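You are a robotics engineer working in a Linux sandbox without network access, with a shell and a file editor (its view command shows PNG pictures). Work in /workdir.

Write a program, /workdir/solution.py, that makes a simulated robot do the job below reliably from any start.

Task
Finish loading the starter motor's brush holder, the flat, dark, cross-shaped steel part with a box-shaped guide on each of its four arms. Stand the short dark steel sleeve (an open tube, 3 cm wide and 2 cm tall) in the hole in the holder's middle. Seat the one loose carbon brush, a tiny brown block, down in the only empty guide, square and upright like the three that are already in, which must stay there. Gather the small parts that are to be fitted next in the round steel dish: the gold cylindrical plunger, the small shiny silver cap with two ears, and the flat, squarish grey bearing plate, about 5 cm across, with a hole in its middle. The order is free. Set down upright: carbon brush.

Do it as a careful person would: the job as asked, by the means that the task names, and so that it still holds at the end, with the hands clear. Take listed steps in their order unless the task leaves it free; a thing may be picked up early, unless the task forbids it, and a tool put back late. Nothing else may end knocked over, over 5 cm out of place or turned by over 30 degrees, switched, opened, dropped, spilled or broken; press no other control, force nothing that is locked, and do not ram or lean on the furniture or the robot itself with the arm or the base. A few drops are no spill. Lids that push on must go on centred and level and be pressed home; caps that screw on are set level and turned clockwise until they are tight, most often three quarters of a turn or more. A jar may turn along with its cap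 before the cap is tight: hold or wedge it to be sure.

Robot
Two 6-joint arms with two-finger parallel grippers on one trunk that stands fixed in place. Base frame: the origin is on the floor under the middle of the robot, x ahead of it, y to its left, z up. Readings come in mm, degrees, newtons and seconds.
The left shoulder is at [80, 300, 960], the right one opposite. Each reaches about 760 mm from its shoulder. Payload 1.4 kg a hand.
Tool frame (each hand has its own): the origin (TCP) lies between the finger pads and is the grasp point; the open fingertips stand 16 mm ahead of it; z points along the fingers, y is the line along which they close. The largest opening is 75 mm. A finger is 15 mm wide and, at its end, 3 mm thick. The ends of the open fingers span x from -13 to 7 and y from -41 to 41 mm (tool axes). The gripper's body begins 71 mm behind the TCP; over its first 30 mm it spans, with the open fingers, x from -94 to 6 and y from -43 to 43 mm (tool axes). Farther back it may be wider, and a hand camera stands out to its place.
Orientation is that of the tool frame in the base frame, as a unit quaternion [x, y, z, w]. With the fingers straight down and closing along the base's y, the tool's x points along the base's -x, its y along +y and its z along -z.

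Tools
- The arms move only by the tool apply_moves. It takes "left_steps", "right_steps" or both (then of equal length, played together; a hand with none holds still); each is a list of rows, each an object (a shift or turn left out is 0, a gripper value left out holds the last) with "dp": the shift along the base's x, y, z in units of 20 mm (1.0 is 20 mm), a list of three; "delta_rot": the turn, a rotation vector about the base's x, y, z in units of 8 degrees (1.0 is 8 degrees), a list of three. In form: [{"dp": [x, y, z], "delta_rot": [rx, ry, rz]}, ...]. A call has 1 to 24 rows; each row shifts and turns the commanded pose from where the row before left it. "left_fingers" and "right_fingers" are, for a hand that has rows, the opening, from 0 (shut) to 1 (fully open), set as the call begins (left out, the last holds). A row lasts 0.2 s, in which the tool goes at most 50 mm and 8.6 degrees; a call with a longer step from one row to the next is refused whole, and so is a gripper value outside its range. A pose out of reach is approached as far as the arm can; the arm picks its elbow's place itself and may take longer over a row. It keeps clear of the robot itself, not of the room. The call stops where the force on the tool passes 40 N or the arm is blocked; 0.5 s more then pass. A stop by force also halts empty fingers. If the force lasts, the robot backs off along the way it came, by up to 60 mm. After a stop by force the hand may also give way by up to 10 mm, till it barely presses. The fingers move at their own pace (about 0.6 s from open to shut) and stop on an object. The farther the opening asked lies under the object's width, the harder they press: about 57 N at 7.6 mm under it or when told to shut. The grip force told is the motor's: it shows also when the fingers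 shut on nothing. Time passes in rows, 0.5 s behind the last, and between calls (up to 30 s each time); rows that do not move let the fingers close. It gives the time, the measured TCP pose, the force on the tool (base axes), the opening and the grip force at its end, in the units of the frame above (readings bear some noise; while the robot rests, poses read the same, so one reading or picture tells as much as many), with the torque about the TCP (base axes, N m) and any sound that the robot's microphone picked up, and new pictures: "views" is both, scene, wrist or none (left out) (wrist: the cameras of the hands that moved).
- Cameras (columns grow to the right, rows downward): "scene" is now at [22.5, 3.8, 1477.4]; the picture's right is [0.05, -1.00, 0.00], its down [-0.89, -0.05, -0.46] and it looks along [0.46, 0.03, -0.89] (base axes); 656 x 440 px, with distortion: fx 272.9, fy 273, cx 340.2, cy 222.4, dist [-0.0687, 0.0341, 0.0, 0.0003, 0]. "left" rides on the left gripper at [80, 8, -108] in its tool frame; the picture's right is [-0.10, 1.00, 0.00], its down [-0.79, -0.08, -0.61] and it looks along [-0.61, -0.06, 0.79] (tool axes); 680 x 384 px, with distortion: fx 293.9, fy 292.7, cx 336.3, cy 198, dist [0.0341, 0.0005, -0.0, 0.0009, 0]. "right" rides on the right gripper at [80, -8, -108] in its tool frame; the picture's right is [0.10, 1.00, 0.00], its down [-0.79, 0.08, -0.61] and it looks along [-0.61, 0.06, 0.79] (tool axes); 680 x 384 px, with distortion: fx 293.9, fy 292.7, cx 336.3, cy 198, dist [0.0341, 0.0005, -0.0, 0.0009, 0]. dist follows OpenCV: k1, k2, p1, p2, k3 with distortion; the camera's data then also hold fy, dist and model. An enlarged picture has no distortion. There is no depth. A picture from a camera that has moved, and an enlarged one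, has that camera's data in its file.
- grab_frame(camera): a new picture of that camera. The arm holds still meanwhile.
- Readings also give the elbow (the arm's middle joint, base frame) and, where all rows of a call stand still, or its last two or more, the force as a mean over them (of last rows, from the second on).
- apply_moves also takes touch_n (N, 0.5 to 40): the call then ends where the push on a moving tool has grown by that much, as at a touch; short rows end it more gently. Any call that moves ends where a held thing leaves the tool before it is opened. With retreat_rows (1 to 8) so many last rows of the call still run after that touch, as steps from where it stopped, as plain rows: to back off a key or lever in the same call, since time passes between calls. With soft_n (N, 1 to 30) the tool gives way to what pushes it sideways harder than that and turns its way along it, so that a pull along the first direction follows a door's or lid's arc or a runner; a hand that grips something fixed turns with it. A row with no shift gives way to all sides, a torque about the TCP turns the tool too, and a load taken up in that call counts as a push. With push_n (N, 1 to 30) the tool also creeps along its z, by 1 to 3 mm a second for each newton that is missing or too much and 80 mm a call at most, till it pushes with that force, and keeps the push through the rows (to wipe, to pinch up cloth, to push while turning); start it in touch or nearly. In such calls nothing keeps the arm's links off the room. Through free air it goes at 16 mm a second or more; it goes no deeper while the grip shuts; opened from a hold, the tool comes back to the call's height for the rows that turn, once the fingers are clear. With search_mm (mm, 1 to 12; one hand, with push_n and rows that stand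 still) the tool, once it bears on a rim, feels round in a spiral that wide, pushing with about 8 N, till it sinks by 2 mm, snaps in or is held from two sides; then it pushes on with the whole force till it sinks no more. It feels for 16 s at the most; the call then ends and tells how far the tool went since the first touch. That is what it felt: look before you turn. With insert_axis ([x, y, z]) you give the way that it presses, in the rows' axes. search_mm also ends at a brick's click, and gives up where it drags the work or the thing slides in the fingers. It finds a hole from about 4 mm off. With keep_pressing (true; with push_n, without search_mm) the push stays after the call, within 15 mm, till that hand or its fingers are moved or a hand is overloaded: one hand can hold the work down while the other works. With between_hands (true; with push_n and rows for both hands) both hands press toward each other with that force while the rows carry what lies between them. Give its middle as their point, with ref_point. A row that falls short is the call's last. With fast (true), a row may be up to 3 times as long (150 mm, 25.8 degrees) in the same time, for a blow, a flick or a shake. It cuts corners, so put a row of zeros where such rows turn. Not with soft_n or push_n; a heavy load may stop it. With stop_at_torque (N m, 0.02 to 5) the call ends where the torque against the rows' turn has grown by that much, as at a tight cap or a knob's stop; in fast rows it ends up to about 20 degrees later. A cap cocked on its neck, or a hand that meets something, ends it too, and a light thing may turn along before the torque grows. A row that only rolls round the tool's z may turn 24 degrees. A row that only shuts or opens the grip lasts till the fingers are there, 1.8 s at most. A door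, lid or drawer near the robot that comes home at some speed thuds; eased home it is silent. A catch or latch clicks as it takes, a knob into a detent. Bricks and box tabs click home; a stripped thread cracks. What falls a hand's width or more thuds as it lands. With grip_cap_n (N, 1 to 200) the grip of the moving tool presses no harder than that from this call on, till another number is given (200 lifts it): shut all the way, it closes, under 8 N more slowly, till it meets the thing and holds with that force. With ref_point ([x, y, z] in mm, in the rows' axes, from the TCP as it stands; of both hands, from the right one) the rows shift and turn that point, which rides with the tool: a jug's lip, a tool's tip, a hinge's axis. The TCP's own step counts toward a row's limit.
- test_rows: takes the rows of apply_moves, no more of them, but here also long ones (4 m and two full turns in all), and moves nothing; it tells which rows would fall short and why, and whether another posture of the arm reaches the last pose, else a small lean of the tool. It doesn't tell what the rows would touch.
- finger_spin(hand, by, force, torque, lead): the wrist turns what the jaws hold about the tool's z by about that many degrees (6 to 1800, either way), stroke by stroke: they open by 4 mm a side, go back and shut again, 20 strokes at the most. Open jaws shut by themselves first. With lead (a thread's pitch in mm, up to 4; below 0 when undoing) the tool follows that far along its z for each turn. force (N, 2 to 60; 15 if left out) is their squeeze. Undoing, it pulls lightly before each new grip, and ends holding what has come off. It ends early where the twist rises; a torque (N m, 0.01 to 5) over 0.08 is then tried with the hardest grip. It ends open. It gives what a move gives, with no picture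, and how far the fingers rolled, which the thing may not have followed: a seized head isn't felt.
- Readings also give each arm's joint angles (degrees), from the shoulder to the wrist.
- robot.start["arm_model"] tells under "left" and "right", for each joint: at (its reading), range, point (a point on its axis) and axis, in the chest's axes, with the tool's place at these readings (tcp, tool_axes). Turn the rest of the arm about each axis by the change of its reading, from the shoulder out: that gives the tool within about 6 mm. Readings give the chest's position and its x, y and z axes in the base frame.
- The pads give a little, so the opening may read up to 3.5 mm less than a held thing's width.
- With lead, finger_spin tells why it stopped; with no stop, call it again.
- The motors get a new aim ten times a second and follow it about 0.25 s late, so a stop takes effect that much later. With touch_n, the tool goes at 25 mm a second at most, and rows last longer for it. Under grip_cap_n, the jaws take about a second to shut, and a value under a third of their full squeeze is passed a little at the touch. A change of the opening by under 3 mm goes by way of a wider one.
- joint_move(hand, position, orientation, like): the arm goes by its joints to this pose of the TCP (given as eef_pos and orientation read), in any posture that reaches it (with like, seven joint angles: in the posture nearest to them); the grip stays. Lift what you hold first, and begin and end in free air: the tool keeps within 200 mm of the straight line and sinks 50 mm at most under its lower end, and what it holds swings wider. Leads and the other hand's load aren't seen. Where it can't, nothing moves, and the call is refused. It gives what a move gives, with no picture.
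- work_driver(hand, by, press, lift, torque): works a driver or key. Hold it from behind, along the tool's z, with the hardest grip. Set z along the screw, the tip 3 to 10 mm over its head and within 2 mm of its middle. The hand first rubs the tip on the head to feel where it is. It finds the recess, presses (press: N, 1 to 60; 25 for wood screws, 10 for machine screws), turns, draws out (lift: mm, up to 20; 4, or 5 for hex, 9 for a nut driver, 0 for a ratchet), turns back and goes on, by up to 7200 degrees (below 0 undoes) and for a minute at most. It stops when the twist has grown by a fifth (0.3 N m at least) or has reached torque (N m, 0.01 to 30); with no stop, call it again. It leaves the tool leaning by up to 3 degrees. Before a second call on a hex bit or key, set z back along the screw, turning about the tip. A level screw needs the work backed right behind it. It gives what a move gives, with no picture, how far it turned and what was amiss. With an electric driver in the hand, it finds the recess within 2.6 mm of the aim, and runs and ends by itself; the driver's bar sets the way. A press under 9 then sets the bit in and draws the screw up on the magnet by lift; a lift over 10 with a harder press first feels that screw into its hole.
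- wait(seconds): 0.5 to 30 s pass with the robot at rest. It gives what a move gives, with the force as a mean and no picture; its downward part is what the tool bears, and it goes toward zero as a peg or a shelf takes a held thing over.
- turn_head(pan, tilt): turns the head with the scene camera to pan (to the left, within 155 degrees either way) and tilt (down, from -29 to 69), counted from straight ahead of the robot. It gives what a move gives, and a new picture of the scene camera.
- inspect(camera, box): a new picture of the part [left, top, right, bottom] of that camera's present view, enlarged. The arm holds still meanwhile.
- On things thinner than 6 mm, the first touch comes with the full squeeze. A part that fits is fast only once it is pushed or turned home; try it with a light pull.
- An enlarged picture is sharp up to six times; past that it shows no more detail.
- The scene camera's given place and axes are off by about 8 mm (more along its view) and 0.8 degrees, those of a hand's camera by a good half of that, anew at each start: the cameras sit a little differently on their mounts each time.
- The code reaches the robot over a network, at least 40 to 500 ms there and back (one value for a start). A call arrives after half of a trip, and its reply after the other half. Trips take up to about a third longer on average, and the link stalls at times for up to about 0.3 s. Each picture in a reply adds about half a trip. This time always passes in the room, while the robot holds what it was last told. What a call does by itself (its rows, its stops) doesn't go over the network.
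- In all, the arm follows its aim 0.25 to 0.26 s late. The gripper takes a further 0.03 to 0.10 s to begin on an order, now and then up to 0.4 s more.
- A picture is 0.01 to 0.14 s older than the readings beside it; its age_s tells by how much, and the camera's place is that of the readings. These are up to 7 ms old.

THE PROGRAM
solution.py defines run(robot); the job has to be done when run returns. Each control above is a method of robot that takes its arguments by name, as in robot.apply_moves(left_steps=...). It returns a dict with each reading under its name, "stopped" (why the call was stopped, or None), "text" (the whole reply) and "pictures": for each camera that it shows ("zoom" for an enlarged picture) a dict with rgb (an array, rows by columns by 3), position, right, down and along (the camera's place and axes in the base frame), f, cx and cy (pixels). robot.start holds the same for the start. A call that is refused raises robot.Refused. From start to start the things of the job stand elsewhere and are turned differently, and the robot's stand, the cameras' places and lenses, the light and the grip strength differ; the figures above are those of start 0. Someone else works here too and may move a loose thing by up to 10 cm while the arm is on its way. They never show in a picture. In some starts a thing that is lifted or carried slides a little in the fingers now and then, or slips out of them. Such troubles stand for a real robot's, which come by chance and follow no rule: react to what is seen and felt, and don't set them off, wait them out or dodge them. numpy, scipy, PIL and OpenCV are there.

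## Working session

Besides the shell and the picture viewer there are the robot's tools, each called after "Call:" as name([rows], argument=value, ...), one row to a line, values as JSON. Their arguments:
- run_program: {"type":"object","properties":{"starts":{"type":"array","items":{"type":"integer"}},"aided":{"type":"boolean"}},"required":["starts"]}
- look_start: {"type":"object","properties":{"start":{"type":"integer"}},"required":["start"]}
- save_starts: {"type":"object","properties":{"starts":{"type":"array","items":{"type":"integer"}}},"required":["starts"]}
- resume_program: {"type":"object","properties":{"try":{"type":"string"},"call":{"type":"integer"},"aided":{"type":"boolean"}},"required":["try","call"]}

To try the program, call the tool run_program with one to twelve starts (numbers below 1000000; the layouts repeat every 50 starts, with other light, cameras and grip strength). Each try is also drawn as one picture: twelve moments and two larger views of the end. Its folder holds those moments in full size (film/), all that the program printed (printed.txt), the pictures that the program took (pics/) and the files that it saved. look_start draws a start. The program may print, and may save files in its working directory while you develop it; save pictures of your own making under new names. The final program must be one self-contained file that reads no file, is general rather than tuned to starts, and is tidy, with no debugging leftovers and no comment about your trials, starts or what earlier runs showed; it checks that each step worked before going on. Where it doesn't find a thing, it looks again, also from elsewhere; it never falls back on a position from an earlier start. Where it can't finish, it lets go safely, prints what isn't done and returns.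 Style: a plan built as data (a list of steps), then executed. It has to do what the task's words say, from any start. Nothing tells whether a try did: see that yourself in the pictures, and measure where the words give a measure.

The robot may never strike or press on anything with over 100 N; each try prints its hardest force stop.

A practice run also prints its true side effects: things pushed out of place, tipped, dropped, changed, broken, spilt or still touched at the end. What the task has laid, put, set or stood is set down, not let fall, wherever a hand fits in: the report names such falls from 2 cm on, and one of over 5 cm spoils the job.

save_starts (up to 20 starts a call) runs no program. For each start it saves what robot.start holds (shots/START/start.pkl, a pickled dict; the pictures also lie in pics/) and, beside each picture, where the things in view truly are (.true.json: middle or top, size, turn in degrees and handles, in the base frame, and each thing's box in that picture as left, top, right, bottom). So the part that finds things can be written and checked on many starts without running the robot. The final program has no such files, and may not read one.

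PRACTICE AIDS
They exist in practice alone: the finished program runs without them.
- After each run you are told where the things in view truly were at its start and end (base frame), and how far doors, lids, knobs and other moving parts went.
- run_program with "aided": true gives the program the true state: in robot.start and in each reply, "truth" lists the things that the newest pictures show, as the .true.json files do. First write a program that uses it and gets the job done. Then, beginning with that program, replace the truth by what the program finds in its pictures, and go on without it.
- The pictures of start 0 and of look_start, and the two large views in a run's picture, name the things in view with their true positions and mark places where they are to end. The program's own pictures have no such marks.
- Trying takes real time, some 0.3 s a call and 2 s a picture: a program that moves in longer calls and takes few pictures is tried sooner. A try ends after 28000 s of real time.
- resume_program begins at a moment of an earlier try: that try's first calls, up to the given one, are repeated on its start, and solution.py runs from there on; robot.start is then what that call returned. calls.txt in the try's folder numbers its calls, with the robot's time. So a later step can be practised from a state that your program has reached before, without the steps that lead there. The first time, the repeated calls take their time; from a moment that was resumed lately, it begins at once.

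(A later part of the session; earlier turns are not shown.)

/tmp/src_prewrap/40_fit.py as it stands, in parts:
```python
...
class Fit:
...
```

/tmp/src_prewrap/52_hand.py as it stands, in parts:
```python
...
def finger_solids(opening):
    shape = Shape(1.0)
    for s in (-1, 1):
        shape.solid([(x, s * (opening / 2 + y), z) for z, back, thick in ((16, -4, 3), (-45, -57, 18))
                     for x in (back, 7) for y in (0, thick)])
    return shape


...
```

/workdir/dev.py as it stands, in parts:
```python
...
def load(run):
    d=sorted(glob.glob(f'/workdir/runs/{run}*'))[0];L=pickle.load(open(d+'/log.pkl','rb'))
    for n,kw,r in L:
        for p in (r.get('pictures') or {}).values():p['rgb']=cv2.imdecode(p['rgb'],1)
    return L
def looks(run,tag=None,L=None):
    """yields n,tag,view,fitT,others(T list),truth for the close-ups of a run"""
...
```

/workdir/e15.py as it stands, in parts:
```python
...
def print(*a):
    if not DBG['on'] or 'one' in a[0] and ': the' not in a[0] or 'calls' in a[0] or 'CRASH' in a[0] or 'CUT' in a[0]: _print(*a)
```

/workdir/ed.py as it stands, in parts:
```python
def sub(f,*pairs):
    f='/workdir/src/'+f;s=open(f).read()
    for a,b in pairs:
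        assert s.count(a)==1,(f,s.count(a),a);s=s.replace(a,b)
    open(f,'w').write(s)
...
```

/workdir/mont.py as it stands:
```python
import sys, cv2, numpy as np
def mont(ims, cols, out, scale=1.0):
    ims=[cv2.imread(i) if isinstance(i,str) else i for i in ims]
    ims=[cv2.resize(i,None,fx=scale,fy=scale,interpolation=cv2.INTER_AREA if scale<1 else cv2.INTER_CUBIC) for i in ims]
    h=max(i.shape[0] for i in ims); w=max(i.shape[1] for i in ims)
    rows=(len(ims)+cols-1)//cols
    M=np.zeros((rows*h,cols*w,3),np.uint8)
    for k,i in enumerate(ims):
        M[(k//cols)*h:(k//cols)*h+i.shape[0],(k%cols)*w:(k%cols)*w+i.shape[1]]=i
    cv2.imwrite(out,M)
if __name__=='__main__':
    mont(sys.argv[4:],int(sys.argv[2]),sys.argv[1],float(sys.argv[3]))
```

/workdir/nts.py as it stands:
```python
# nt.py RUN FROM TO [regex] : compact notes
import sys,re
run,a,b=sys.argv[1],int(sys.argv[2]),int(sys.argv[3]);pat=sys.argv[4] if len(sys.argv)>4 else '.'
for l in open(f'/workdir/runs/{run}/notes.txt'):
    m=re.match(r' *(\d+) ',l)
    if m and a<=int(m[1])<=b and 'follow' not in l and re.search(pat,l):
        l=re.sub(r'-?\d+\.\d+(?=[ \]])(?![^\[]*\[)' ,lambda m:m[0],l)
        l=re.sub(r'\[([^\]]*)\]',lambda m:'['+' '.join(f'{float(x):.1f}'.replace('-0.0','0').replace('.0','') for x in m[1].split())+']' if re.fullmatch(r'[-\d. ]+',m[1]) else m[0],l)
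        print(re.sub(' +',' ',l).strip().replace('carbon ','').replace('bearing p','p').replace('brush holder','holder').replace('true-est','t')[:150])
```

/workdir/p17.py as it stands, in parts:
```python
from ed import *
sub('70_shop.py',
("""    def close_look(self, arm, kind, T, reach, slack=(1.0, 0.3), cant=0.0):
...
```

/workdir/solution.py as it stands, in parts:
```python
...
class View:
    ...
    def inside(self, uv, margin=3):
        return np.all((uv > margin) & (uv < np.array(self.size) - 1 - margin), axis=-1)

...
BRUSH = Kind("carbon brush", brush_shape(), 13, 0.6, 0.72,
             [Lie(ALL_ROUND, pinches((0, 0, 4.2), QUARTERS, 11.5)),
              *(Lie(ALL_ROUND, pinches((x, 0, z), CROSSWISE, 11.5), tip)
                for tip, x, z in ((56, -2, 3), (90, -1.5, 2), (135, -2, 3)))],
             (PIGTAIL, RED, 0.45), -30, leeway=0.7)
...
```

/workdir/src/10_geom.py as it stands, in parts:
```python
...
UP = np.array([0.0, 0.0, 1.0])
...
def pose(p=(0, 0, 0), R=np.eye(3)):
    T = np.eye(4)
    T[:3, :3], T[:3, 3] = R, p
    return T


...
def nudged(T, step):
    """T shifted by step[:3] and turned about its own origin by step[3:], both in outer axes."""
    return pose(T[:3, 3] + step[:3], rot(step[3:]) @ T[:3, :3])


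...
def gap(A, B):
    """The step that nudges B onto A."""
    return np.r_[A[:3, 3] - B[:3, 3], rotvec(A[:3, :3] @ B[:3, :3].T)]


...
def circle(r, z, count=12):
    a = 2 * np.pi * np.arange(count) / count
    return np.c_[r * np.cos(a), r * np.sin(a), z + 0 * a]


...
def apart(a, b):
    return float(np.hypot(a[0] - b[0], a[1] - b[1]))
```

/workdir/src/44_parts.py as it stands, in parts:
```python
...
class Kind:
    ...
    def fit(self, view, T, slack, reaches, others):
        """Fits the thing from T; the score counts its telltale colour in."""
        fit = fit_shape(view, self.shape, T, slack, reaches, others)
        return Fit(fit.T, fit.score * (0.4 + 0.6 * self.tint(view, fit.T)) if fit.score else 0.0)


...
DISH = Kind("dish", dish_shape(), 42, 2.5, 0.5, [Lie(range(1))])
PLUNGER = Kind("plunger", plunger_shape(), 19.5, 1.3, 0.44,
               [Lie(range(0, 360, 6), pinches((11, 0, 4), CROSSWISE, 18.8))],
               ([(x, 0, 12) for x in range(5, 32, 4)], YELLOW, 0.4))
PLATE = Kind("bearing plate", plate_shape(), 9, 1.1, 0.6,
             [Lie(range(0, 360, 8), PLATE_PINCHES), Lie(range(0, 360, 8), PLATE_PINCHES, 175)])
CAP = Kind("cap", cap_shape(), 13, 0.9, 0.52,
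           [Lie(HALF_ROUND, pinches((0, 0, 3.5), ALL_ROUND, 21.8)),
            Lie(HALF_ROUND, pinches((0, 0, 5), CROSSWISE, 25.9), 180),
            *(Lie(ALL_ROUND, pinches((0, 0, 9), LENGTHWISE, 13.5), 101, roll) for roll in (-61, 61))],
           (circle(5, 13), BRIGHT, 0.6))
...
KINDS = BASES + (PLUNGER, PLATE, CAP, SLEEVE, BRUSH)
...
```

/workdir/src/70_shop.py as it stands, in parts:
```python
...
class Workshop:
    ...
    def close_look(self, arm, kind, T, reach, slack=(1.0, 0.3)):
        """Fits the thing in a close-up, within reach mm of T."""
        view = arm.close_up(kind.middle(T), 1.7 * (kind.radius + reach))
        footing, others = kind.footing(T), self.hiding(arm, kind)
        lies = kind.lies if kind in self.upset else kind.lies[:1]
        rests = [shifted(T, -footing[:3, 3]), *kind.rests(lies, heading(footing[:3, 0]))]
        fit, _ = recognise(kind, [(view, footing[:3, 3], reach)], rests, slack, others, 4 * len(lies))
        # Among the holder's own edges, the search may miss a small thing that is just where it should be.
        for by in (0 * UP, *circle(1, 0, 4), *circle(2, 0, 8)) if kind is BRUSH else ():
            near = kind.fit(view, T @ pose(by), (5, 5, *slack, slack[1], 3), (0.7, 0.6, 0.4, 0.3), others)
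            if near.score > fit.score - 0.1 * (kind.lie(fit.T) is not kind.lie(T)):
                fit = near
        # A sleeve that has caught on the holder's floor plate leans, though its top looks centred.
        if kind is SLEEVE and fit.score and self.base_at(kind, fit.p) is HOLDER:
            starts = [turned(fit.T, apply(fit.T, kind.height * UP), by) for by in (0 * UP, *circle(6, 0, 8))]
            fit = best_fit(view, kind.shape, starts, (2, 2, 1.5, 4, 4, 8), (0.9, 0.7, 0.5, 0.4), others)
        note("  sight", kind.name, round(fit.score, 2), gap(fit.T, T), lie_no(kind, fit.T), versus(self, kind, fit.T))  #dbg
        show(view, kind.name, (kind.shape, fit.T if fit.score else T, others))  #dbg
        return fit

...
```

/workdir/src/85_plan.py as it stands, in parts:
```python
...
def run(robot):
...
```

Call:
run_program(starts=[141,191,131,181,231,133,142,138], aided=true)

```text
start 141: the program ran to its end; ended at 720 s after 265 calls; force stops 0; side effects: none; picture: runs/036_start141/film.png
truly, at the start (base frame, mm): keeper sleeve middle [422.0, 83.0, 809.0], turned -41.0 degrees; bore of the brush holder top [570.0, -100.0, 800.0], turned -90.0 degrees; right brush guide top [570.0, -126.0, 803.0], turned -90.0 degrees; solenoid plunger middle [438.0, 11.0, 809.0], turned -179.0 degrees; dish top [604.0, 42.0, 814.0], turned -7.0 degrees; shaft cap middle [654.0, -88.0, 807.0], turned 20.0 degrees; bearing plate middle [518.0, 366.0, 804.0], turned -3.0 degrees; steel parts dish middle [604.0, 42.0, 821.0], turned -7.0 degrees; carbon brush middle [545.0, -100.0, 810.0], turned -90.0 degrees; carbon brush middle [570.0, -74.0, 810.0], turned -90.0 degrees; brush holder middle [570.0, -100.0, 806.0], turned -90.0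 degrees; carbon brush middle [596.0, -100.0, 810.0], turned -90.0 degrees
truly, at the end (base frame, mm): keeper sleeve middle [573.0, -98.0, 809.0], turned -43.0 degrees; bore of the brush holder top [572.0, -99.0, 800.0], turned -90.0 degrees; worn carbon brush middle [571.0, -124.0, 810.0], turned 90.0 degrees; right brush guide top [572.0, -124.0, 803.0], turned -90.0 degrees; solenoid plunger middle [622.0, 67.0, 823.0], turned 154.0 degrees; dish top [604.0, 42.0, 814.0], turned -7.0 degrees; shaft cap middle [623.0, 16.0, 821.0], turned 24.0 degrees; bearing plate middle [574.0, 36.0, 818.0], turned -87.0 degrees; steel parts dish middle [604.0, 42.0, 821.0], turned -7.0 degrees
truly, parts that move: tester switch turns from -18 (shut) to 18 (open) degrees: -17.9 at the start, -17.9 to -17.9 on the way, -17.9 at the end; spring coil slides from 0 (shut) to 5 (open) mm: 0 at the start, 0 to 0 on the way, 0 at the end; centre plate turns from 0 (shut) to 360 (open) degrees: 0 at the start, 0 to 0 on the way, 0 at the end
lay the bearing plate in the dish: stopped in row 6 (left hand): the held thing left the tool; the commanded pose is now the measured one
All steps are done.
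265 calls 265 pics 135 wall 587 cpu 135 MB 369

start 191: the program ran to its end; ended at 463 s after 208 calls; force stops 0; side effects: none; picture: runs/036_start191/film.png
truly, at the start (base frame, mm): keeper sleeve middle [422.0, 83.0, 809.0], turned -41.0 degrees; bore of the brush holder top [570.0, -100.0, 800.0], turned -90.0 degrees; right brush guide top [570.0, -126.0, 803.0], turned -90.0 degrees; solenoid plunger middle [438.0, 11.0, 809.0], turned -179.0 degrees; dish top [604.0, 42.0, 814.0], turned -7.0 degrees; shaft cap middle [654.0, -88.0, 807.0], turned 20.0 degrees; bearing plate middle [518.0, 366.0, 804.0], turned -3.0 degrees; steel parts dish middle [604.0, 42.0, 821.0], turned -7.0 degrees; carbon brush middle [545.0, -100.0, 810.0], turned -90.0 degrees; carbon brush middle [570.0, -75.0, 810.0], turned -90.0 degrees; brush holder middle [570.0, -100.0, 806.0], turned -90.0 degrees; carbon brush middle [596.0, -100.0, 810.0], turned -90.0 degrees
truly, at the end (base frame, mm): keeper sleeve middle [569.0, -100.0, 809.0], turned -44.0 degrees; bore of the brush holder top [570.0, -100.0, 800.0], turned -90.0 degrees; worn carbon brush middle [570.0, -126.0, 810.0], turned 90.0 degrees; right brush guide top [570.0, -126.0, 803.0], turned -90.0 degrees; solenoid plunger middle [617.0, 73.0, 823.0], turned 175.0 degrees; dish top [604.0, 42.0, 814.0], turned -7.0 degrees; shaft cap middle [626.0, 14.0, 821.0], turned 46.0 degrees; bearing plate middle [575.0, 36.0, 818.0], turned -4.0 degrees; steel parts dish middle [604.0, 42.0, 821.0], turned -7.0 degrees
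truly, parts that move: tester switch turns from -18 (shut) to 18 (open) degrees: -17.9 at the start, -17.9 to -17.9 on the way, -17.9 at the end; centre plate turns from 0 (shut) to 360 (open) degrees: 0 at the start, 0 to 0 on the way, 0 at the end; spring coil slides from 0 (shut) to 5 (open) mm: 0 at the start, 0 to 0 on the way, 0 at the end
All steps are done.
208 calls 208 pics 101 wall 425 cpu 87 MB 358

start 131: the program ran to its end; ended at 551 s after 230 calls; force stops 0; side effects: none; picture: runs/036_start131/film.png
truly, at the start (base frame, mm): keeper sleeve middle [410.0, -24.0, 809.0], turned 24.0 degrees; bore of the brush holder top [570.0, -50.0, 800.0], turned -90.0 degrees; worn carbon brush middle [418.0, -173.0, 807.0], turned -5.0 degrees; right brush guide top [570.0, -76.0, 803.0], turned -90.0 degrees; solenoid plunger middle [488.0, 277.0, 809.0], turned 163.0 degrees; dish top [620.0, 150.0, 814.0], turned -90.0 degrees; shaft cap middle [689.0, 34.0, 807.0], turned 107.0 degrees; bearing plate middle [534.0, 414.0, 804.0], turned -165.0 degrees; steel parts dish middle [620.0, 150.0, 821.0], turned -90.0 degrees; carbon brush middle [545.0, -50.0, 810.0], turned -90.0 degrees; brush holder middle [570.0, -50.0, 806.0], turned -90.0 degrees; carbon brush middle [596.0, -50.0, 810.0], turned -90.0 degrees; carbon brush middle [570.0, -24.0, 810.0], turned -90.0 degrees; scrap of emery cloth middle [762.0, -115.0, 806.0], its own corners [[746.0, -72.0, 805.0], [742.0, -157.0, 807.0], [779.0, -158.0, 806.0], [782.0, -74.0, 807.0]], 94% lying open
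truly, at the end (base frame, mm): keeper sleeve middle [569.0, -50.0, 809.0], turned 25.0 degrees; bore of the brush holder top [569.0, -50.0, 800.0], turned -90.0 degrees; worn carbon brush middle [569.0, -77.0, 810.0], turned -90.0 degrees; right brush guide top [569.0, -76.0, 803.0], turned -90.0 degrees; solenoid plunger middle [628.0, 180.0, 823.0], turned 165.0 degrees; dish top [620.0, 150.0, 814.0], turned -90.0 degrees; shaft cap middle [648.0, 128.0, 821.0], turned 114.0 degrees; bearing plate middle [590.0, 138.0, 818.0], turned -156.0 degrees; steel parts dish middle [620.0, 150.0, 821.0], turned -90.0 degrees
truly, parts that move: tester switch turns from -18 (shut) to 18 (open) degrees: -17.9 at the start, -17.9 to -17.9 on the way, -17.9 at the end; centre plate turns from 0 (shut) to 360 (open) degrees: 0 at the start, 0 to 0 on the way, 0 at the end; spring coil slides from 0 (shut) to 5 (open) mm: 0 at the start, 0 to 0 on the way, 0 at the end
All steps are done.
230 calls 230 pics 118 wall 476 cpu 100 MB 365

start 181: the program ran to its end; ended at 489 s after 211 calls; force stops 0; side effects: none; picture: runs/036_start181/film.png
truly, at the start (base frame, mm): keeper sleeve middle [410.0, -24.0, 809.0], turned 24.0 degrees; bore of the brush holder top [570.0, -50.0, 800.0], turned -90.0 degrees; worn carbon brush middle [418.0, -173.0, 807.0], turned -5.0 degrees; right brush guide top [570.0, -76.0, 803.0], turned -90.0 degrees; solenoid plunger middle [488.0, 277.0, 809.0], turned 163.0 degrees; dish top [620.0, 150.0, 814.0], turned -90.0 degrees; shaft cap middle [689.0, 34.0, 807.0], turned 107.0 degrees; bearing plate middle [534.0, 414.0, 804.0], turned -165.0 degrees; steel parts dish middle [620.0, 150.0, 821.0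], turned -90.0 degrees; carbon brush middle [545.0, -50.0, 810.0], turned -90.0 degrees; brush holder middle [570.0, -50.0, 806.0], turned -90.0 degrees; carbon brush middle [596.0, -50.0, 810.0], turned -90.0 degrees; carbon brush middle [570.0, -24.0, 810.0], turned -90.0 degrees; scrap of emery cloth middle [762.0, -115.0, 806.0], its own corners [[746.0, -72.0, 805.0], [742.0, -157.0, 807.0], [779.0, -158.0, 806.0], [782.0, -74.0, 807.0]], 94% lying open
truly, at the end (base frame, mm): keeper sleeve middle [571.0, -50.0, 809.0], turned 16.0 degrees; bore of the brush holder top [570.0, -50.0, 800.0], turned -90.0 degrees; worn carbon brush middle [570.0, -75.0, 810.0], turned -90.0 degrees; right brush guide top [570.0, -76.0, 803.0], turned -90.0 degrees; solenoid plunger middle [628.0, 181.0, 823.0], turned 166.0 degrees; dish top [620.0, 150.0, 814.0], turned -90.0 degrees; shaft cap middle [640.0, 127.0, 821.0], turned 116.0 degrees; bearing plate middle [590.0, 138.0, 818.0], turned -154.0 degrees; steel parts dish middle [620.0, 150.0, 821.0], turned -90.0 degrees
truly, parts that move: tester switch turns from -18 (shut) to 18 (open) degrees: -17.9 at the start, -17.9 to -17.9 on the way, -17.9 at the end; centre plate turns from 0 (shut) to 360 (open) degrees: 0 at the start, 0 to 0 on the way, 0 at the end; spring coil slides from 0 (shut) to 5 (open) mm: 0 at the start, 0 to 0 on the way, 0 at the end
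All steps are done.
211 calls 211 pics 107 wall 439 cpu 92 MB 358

start 231: the program ran to its end; ended at 475 s after 204 calls; force stops 0; side effects: none; picture: runs/036_start231/film.png
truly, at the start (base frame, mm): keeper sleeve middle [410.0, -24.0, 809.0], turned 24.0 degrees; bore of the brush holder top [570.0, -50.0, 800.0], turned -90.0 degrees; worn carbon brush middle [418.0, -173.0, 807.0], turned -5.0 degrees; right brush guide top [570.0, -76.0, 803.0], turned -90.0 degrees; solenoid plunger middle [488.0, 277.0, 809.0], turned 163.0 degrees; dish top [620.0, 150.0, 814.0], turned -90.0 degrees; shaft cap middle [689.0, 34.0, 807.0], turned 107.0 degrees; bearing plate middle [534.0, 414.0, 804.0], turned -165.0 degrees; steel parts dish middle [620.0, 150.0, 821.0], turned -90.0 degrees; carbon brush middle [545.0, -50.0, 810.0], turned -90.0 degrees; brush holder middle [570.0, -50.0, 806.0], turned -90.0 degrees; carbon brush middle [596.0, -50.0, 810.0], turned -90.0 degrees; carbon brush middle [570.0, -24.0, 810.0], turned -90.0 degrees; scrap of emery cloth middle [762.0, -115.0, 806.0], its own corners [[746.0, -72.0, 805.0], [742.0, -157.0, 807.0], [779.0, -158.0, 806.0], [782.0, -74.0, 807.0]], 94% lying open
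truly, at the end (base frame, mm): keeper sleeve middle [571.0, -49.0, 809.0], turned 24.0 degrees; bore of the brush holder top [570.0, -50.0, 800.0], turned -90.0 degrees; worn carbon brush middle [571.0, -76.0, 810.0], turned 90.0 degrees; right brush guide top [570.0, -76.0, 803.0], turned -90.0 degrees; solenoid plunger middle [629.0, 181.0, 823.0], turned 165.0 degrees; dish top [620.0, 150.0, 814.0], turned -90.0 degrees; shaft cap middle [644.0, 127.0, 821.0], turned 116.0 degrees; bearing plate middle [592.0, 141.0, 818.0], turned -175.0 degrees; steel parts dish middle [620.0, 150.0, 821.0], turned -90.0 degrees
truly, parts that move: tester switch turns from -18 (shut) to 18 (open) degrees: -17.9 at the start, -17.9 to -17.9 on the way, -17.9 at the end; centre plate turns from 0 (shut) to 360 (open) degrees: 0 at the start, 0 to 0 on the way, 0 at the end; spring coil slides from 0 (shut) to 5 (open) mm: 0 at the start, 0 to 0 on the way, 0 at the end
All steps are done.
204 calls 204 pics 101 wall 398 cpu 82 MB 358

start 133: the program ran to its end; ended at 419 s after 183 calls; force stops 0; side effects: none; picture: runs/036_start133/film.png
truly, at the start (base frame, mm): keeper sleeve middle [518.0, -62.0, 809.0], turned -144.0 degrees; bore of the brush holder top [520.0, -150.0, 800.0], turned -90.0 degrees; worn carbon brush middle [378.0, -282.0, 807.0], turned -168.0 degrees; right brush guide top [520.0, -176.0, 803.0], turned -90.0 degrees; solenoid plunger middle [396.0, 4.0, 809.0], turned 73.0 degrees; dish top [538.0, 74.0, 814.0], turned 87.0 degrees; shaft cap middle [605.0, -194.0, 807.0], turned -73.0 degrees; bearing plate middle [546.0, 240.0, 804.0], turned 67.0 degrees; steel parts dish middle [538.0, 74.0, 821.0],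 turned 87.0 degrees; carbon brush middle [495.0, -150.0, 810.0], turned -90.0 degrees; brush holder middle [520.0, -150.0, 806.0], turned -90.0 degrees; carbon brush middle [520.0, -125.0, 810.0], turned -90.0 degrees; carbon brush middle [546.0, -150.0, 810.0], turned -90.0 degrees
truly, at the end (base frame, mm): keeper sleeve middle [519.0, -151.0, 809.0], turned 81.0 degrees; bore of the brush holder top [520.0, -150.0, 800.0], turned -90.0 degrees; worn carbon brush middle [520.0, -176.0, 810.0], turned 90.0 degrees; right brush guide top [520.0, -176.0, 803.0], turned -90.0 degrees; solenoid plunger middle [556.0, 102.0, 823.0], turned 134.0 degrees; dish top [538.0, 74.0, 814.0], turned 87.0 degrees; shaft cap middle [560.0, 54.0, 821.0], turned -34.0 degrees; bearing plate middle [516.0, 66.0, 818.0], turned 95.0 degrees; steel parts dish middle [538.0, 74.0, 821.0], turned 87.0 degrees; carbon brush middle [495.0, -150.0, 810.0], turned -90.0 degrees
truly, parts that move: tester switch turns from -18 (shut) to 18 (open) degrees: -17.9 at the start, -17.9 to -17.9 on the way, -17.9 at the end; spring coil slides from 0 (shut) to 5 (open) mm: 0 at the start, 0 to 0 on the way, 0 at the end; centre plate turns from 0 (shut) to 360 (open) degrees: 0 at the start, 0 to 0 on the way, 0 at the end
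All steps are done.
183 calls 183 pics 91 wall 367 cpu 72 MB 353

start 142: the program ran to its end; ended at 441 s after 201 calls; force stops 0; side effects: none; picture: runs/036_start142/film.png
truly, at the start (base frame, mm): keeper sleeve middle [425.0, -15.0, 809.0], turned 127.0 degrees; bore of the brush holder top [570.0, -150.0, 800.0], turned -90.0 degrees; worn carbon brush middle [433.0, -192.0, 807.0], turned 91.0 degrees; right brush guide top [570.0, -176.0, 803.0], turned -90.0 degrees; solenoid plunger middle [451.0, 95.0, 809.0], turned -57.0 degrees; dish top [620.0, 50.0, 814.0], turned -90.0 degrees; shaft cap middle [653.0, -111.0, 807.0], turned -31.0 degrees; bearing plate middle [540.0, 263.0, 804.0], turned -163.0 degrees; steel parts dish middle [620.0, 50.0, 821.0], turned -90.0 degrees; carbon brush middle [545.0, -150.0, 810.0], turned -90.0 degrees; carbon brush middle [570.0, -125.0, 810.0], turned -90.0 degrees; brush holder middle [570.0, -150.0, 806.0], turned -90.0 degrees; carbon brush middle [596.0, -150.0, 810.0], turned -90.0 degrees
truly, at the end (base frame, mm): keeper sleeve middle [570.0, -150.0, 809.0], turned 112.0 degrees; bore of the brush holder top [569.0, -150.0, 800.0], turned -90.0 degrees; worn carbon brush middle [569.0, -174.0, 810.0], turned 90.0 degrees; right brush guide top [569.0, -176.0, 803.0], turned -90.0 degrees; solenoid plunger middle [635.0, 79.0, 823.0], turned -25.0 degrees; dish top [620.0, 50.0, 814.0], turned -90.0 degrees; shaft cap middle [640.0, 27.0, 821.0], turned -32.0 degrees; bearing plate middle [598.0, 41.0, 818.0], turned 176.0 degrees; steel parts dish middle [620.0, 50.0, 821.0], turned -90.0 degrees
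truly, parts that move: tester switch turns from -18 (shut) to 18 (open) degrees: -17.9 at the start, -17.9 to -17.9 on the way, -17.9 at the end; spring coil slides from 0 (shut) to 5 (open) mm: 0 at the start, 0 to 0 on the way, 0 at the end; centre plate turns from 0 (shut) to 360 (open) degrees: 0 at the start, 0 to 0 on the way, 0 at the end
lay the bearing plate in the dish: the bearing plate is not where it should be
All steps are done.
201 calls 201 pics 103 wall 417 cpu 91 MB 363

start 138: the program ran to its end; ended at 784 s after 286 calls; force stops 0; side effects: none; picture: runs/036_start138/film.png
truly, at the start (base frame, mm): keeper sleeve middle [429.0, 42.0, 809.0], turned 105.0 degrees; bore of the brush holder top [570.0, -150.0, 800.0], turned -90.0 degrees; worn carbon brush middle [618.0, -347.0, 807.0], turned 13.0 degrees; right brush guide top [570.0, -176.0, 803.0], turned -90.0 degrees; solenoid plunger middle [516.0, 183.0, 809.0], turned 163.0 degrees; dish top [599.0, 24.0, 814.0], turned 9.0 degrees; shaft cap middle [667.0, -152.0, 807.0], turned -16.0 degrees; bearing plate middle [428.0, 148.0, 804.0], turned -65.0 degrees; steel parts dish middle [599.0, 24.0, 821.0], turned 9.0 degrees; carbon brush middle [545.0, -150.0, 810.0], turned -90.0 degrees; carbon brush middle [570.0, -124.0, 810.0], turned -90.0 degrees; brush holder middle [570.0, -150.0, 806.0], turned -90.0 degrees; carbon brush middle [596.0, -150.0, 810.0], turned -90.0 degrees
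truly, at the end (base frame, mm): keeper sleeve middle [570.0, -150.0, 809.0], turned 90.0 degrees; bore of the brush holder top [570.0, -151.0, 800.0], turned -90.0 degrees; worn carbon brush middle [569.0, -175.0, 810.0], turned 90.0 degrees; right brush guide top [570.0, -176.0, 803.0], turned -90.0 degrees; solenoid plunger middle [625.0, 43.0, 823.0], turned 153.0 degrees; dish top [599.0, 24.0, 814.0], turned 9.0 degrees; shaft cap middle [623.0, 2.0, 821.0], turned -36.0 degrees; bearing plate middle [577.0, 15.0, 818.0], turned -67.0 degrees; steel parts dish middle [599.0, 24.0, 821.0], turned 9.0 degrees
truly, parts that move: tester switch turns from -18 (shut) to 18 (open) degrees: -17.9 at the start, -17.9 to -17.9 on the way, -17.9 at the end; centre plate turns from 0 (shut) to 360 (open) degrees: 0 at the start, 0 to 0 on the way, 0 at the end; shift fork turns from 0 (shut) to 22 (open) degrees: -0 at the start, -0 to -0 on the way, -0 at the end; drive pinion slides from 0 (shut) to 15 (open) mm: -0 at the start, -0 to -0 on the way, -0 at the end; spring coil slides from 0 (shut) to 5 (open) mm: 0 at the start, 0 to 0 on the way, 0 at the end
lay the bearing plate in the dish: the bearing plate is not properly between the fingers
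lay the bearing plate in the dish: stopped in row 8 (left hand): the held thing left the tool; the commanded pose is now the measured one
lay the bearing plate in the dish: the bearing plate is not where it should be
All steps are done.
286 calls 286 pics 147 wall 653 cpu 189 MB 373
```

```bash
cd /workdir; rm -rf keep/src_v2; cp -r src keep/src_v2; python nts.py 036_start138 0 130 'SETBACK|route|sight|search|load|width|settle|spot (bear|plate)' | head -50; cat > t74.py <<'E'
# final truth of sleeve/brush for aided runs
import pickle,glob,sys
for d in sorted(glob.glob(f'runs/{sys.argv[1]}*')):
    tr={}
    for n,kw,r in pickle.load(open(d+'/log.pkl','rb')):
        for t in r.get('truth') or []: tr[t['name']]=t
    print(d[5:],*[(k.split()[-1],tr[k].get('tilt'),tr[k]['foot_top_z']) for k in('keeper sleeve','worn carbon brush')])
E
python t74.py 036
```

```text
12 spot plate 0.21 [436.4 46.8 800] 167 | t [-8.4 101.2 0 128.1]
12 spot plate 0.61 [424.5 149.9 800] -66 | t [3.5 -1.9 0 0.6]
12 route plate 1.01 left lean 37 closing 114 dish [-24 -16 13] -60
24 sight plate 0.53 [0.7 0.4 -0.5 0 0 0.1] | t [2.8 -2.2 0.5 0.5]
27 sight plate 0.5 [-0.1 -0.1 0.1 0 0.1 -0.1] | t [2.9 -2.2 0.4 0.6]
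29 settle miss [0.8 0.7 0.4 0.4 -0.4 0.1]
31 width 41.2 48.9
31 SETBACK lay the plate in the dish the plate is not properly between the fingers
43 spot plate 0.57 [502.6 104.6 800] -54 | t [3.4 -1.6 0 0.1]
43 route plate 1.41 left lean 37 closing 36 dish [-16 -16 13] 20
47 sight plate 0.57 [0.3 0 -0.1 -0.1 0 0.4] | t [3.1 -1.6 0.1 -0.3]
50 sight plate 0.55 [0.3 0.1 -0.1 -0.1 0 0.2] | t [2.8 -1.7 0.2 -0.5]
52 settle miss [-2.3 0.9 0.6 0.2 0.5 0.2]
54 width 42.4 43
55 SETBACK lay the plate in the dish stopped in row 8 (left hand): the held thing left the tool; the commanded pose is now the measured one
68 spot plate 0.56 [501.7 105.2 800] -54 | t [4.3 -1.2 0 -0.1]
72 search plate [501.5 106 800] 0 0.66 [502 105.3 799.9] | t [4 -1.3 0.1 -0.7]
73 sight plate 0.69 [0 0.1 -0.1 -0.2 0 -0.3] | t [4 -1.4 0.2 -0.4]
73 search plate [501.5 106 800] 24 0.49 [501.9 105.3 803.2] | t [4.1 -1.4 -3.2 -0.6]
74 sight plate 0.7 [0.4 0.3 -3.1 -13.4 11.6 0] | t [3.7 -1.6 -0.1 -0.3]
74 route plate 1.4 right lean 42 closing 126 dish [-16 -16 13] -40
87 sight plate 0.53 [1 1.1 -0.7 0.1 0 -0.1] | t [3 -2.5 0.9 -0.3]
90 sight plate 0.54 [0.1 0.1 0.1 0 0.1 0.1] | t [3 -2.6 0.8 -0.4]
92 settle miss [1.5 -0.8 0.5 0.4 -0.3 0.1]
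94 width 48.8 48.9
96 load plate 0.41 [0.5 0 0.3 0 0.1 -0.1] 48.8 | t [3.4 -3.5 0.2 -0.5]
98 load plate 0.44 [0.7 0 0.1 0 0.2 -0.1] 48.8 | t [1.3 -2.6 1.9 0]
100 sight dish 0.48 [0.3 -0.1 -0.1 0 0.2 0] | t [4.8 -0.9 0.1 36.3]
102 settle miss [0 1 0.2 0.1 -0.1 -0.1]
106 sight plate 0.28 [7 -2.6 0.4 0.2 0 -177.4] | t [-2.9 -1.6 0.6 177.7]
106 SETBACK lay the plate in the dish the plate is not where it should be
118 spot plate 0.17 [435 47.4 800] 170 | t [142 -32.4 14 122.6]
122 search plate [572.9 19.2 813] 0 0.53 [575.1 16.5 812.8] | t [1.9 -1.5 1.2 0.7]
123 sight plate 0.56 [0.3 -0.1 -0.1 0 -0.1 0] | t [1.6 -1.4 1.4 0.7]
123 search plate [572.9 19.2 813] 24 0.25 [571.4 15.7 822.8] | t [5.6 -0.7 -8.8 -75.4]
124 sight plate 0.43 [-3.9 5.5 -1.7 21.9 -14.9 -74] | t [9.5 -6.2 -7 -1.4]
124 route cap 1.77 right lean 46 closing 123 dish [32 -8 13] -40
130 sight cap 0.52 [-0.4 0.1 0.1 0 0 -5] | t [4.3 -1.5 -0.1 31.1]
036_start131 ('sleeve', 0, [800.0, 818.0]) ('brush', 0, [803.0, 817.0])
036_start133 ('sleeve', 0, [800.0, 818.0]) ('brush', 0, [803.0, 817.0])
036_start138 ('sleeve', 0, [800.0, 818.0]) ('brush', 0, [803.0, 817.0])
036_start141 ('sleeve', 0, [800.0, 818.0]) ('brush', 0, [803.0, 817.0])
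036_start142 ('sleeve', 0, [800.0, 818.0]) ('brush', 0, [803.0, 817.0])
036_start181 ('sleeve', 0, [800.0, 818.0]) ('brush', 0, [803.0, 817.0])
036_start191 ('sleeve', 0, [800.0, 818.0]) ('brush', 0, [803.0, 817.0])
036_start231 ('sleeve', 0, [800.0, 818.0]) ('brush', 0, [803.0, 817.0])
```

```bash
cd /workdir && cat > t75.py <<'E'
from dev import *
import re,sys
N={k.name:k for k in KINDS}
def cases(run):
    lines=[l for l in open(f'runs/{run}/notes.txt').read().split('\n') if ' sight ' in l]
    G={}
    for l in lines:
        m=re.match(r' *(\d+) +sight (.*?) ([\d.]+) \[(.*?)\].*true-est \[(.*)\]',l)
        if m:G[int(m[1])]=(N[m[2]],float(m[3]),np.array(m[4].split(),float),np.array(m[5].split(),float))
    for n,tg,v,T,oth,tr in looks(run):
        if n in G and tg==G[n][0].name and G[n][0] in(PLATE,CAP,PLUNGER) and 808<T[2,3]<818 and T[2,2]>.99:
            k,s,g,t=G[n];T0=nudged(T,-g);others=[(finger_solids(v.width),oth[0])]+[(DISH.shape,o) for o in oth[1:] if apart(o[:3,3],T[:3,3])<60 and o[2,3]<805]
            best=Fit(T0,0.0);t0=time.time()
            for by in (0*UP,*circle(1.7,0,4),*circle(3.3,0,8)):
                near=k.fit(v,T0@pose(by*k.grain),(5,5,2.5,1,1,3),k.grain*np.array([1.2,1,.7,.5]),others)
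                if near.score>best.score:best=near
            if s<.36 or best.score>s+.05 or np.abs(gap(best.T,T)).max()>2 and best.score>s: print(run[4:],n,k.name,s,'->',round(best.score,2),gap(best.T,T).round(1),'t',t,round(time.time()-t0,1))
            yield s,best.score
R=[x for r in sorted(os.listdir('runs')) if r[:3] in('033','036') for x in cases(r)]
print(len(R),np.percentile(R,[0,10,50],axis=0).T)
E
time python t75.py | cut -c1-170
```

```text
start80 44 bearing plate 0.3 -> 0.47 [ -3.50  -2.20   0.00  -0.10   0.20 -89.80] t [  9.05  -6.78   0.60 -89.22] 0.3
start83 76 cap 0.52 -> 0.7 [ 0.90  0.30 -0.00 -0.50  1.00  2.00] t [  12.68   -2.80   -0.30 -147.40] 0.3
start88 78 cap 0.45 -> 0.63 [ 0.30  0.10  0.70 -0.30  0.60  5.00] t [-0.40 -6.27 -0.15 35.46] 0.3
start138 106 bearing plate 0.28 -> 0.39 [ -5.70   0.70  -0.10  -0.30   0.10 177.20] t [ -2.93  -1.63   0.62 177.73] 0.4
start141 74 bearing plate 0.47 -> 0.48 [-0.30 -0.10  0.20  0.20  0.00  2.30] t [  3.17  11.95   0.84   2.48] 0.4
start181 69 cap 0.5 -> 0.63 [ 2.30 -0.20 -0.30  0.10  1.10 -4.50] t [  1.40   3.22   0.97  27.01] 0.5
57 [[ 0.28  0.47  0.55]
 [ 0.38  0.48  0.56]]
real	0m31.357s
user	0m30.504s
sys	0m0.772s
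```

```bash
cd /workdir && cat > p20.py <<'E'
from ed import *
sub('70_shop.py',
("""        # Among the holder's own edges, the search may miss a small thing that is just where it should be.
        for by in (0 * UP, *circle(1, 0, 4), *circle(2, 0, 8)) if kind is BRUSH else ():
            near = kind.fit(view, T @ pose(by), (5, 5, *slack, slack[1], 3), (0.7, 0.6, 0.4, 0.3), others)
""","""        # Among the edges of the holder or the dish, the search may miss a thing that is just where it should be.
        for by in (0 * UP, *circle(1.7, 0, 4), *circle(3.3, 0, 8)) if kind is BRUSH or self.inside.get(kind) else ():
            reaches = kind.grain * np.array([1.2, 1, 0.7, 0.5])
            near = kind.fit(view, T @ pose(kind.grain * by), (5, 5, *slack, slack[1], 3), reaches, others)
"""))
E
python p20.py && python build.py final && awk 'length>120' solution.py | wc -l && grep -nE "dbg|DBG|note\(|show\(|open\(|pickle|truth|start[0-9]|run [0-9]" solution.py | head; python -m pyflakes solution.py 2>&1 | head; python -c "import ast;ast.parse(open('solution.py').read());import solution;print('ok')"; cp solution.py keep/solution_v2.py; rm -rf keep/src_v2; cp -r src keep/src_v2; diff keep/solution_v1.py solution.py | grep -c '^[<>]'
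```

```text
2036 lines
0
python3.13: No module named pyflakes
ok
118
```

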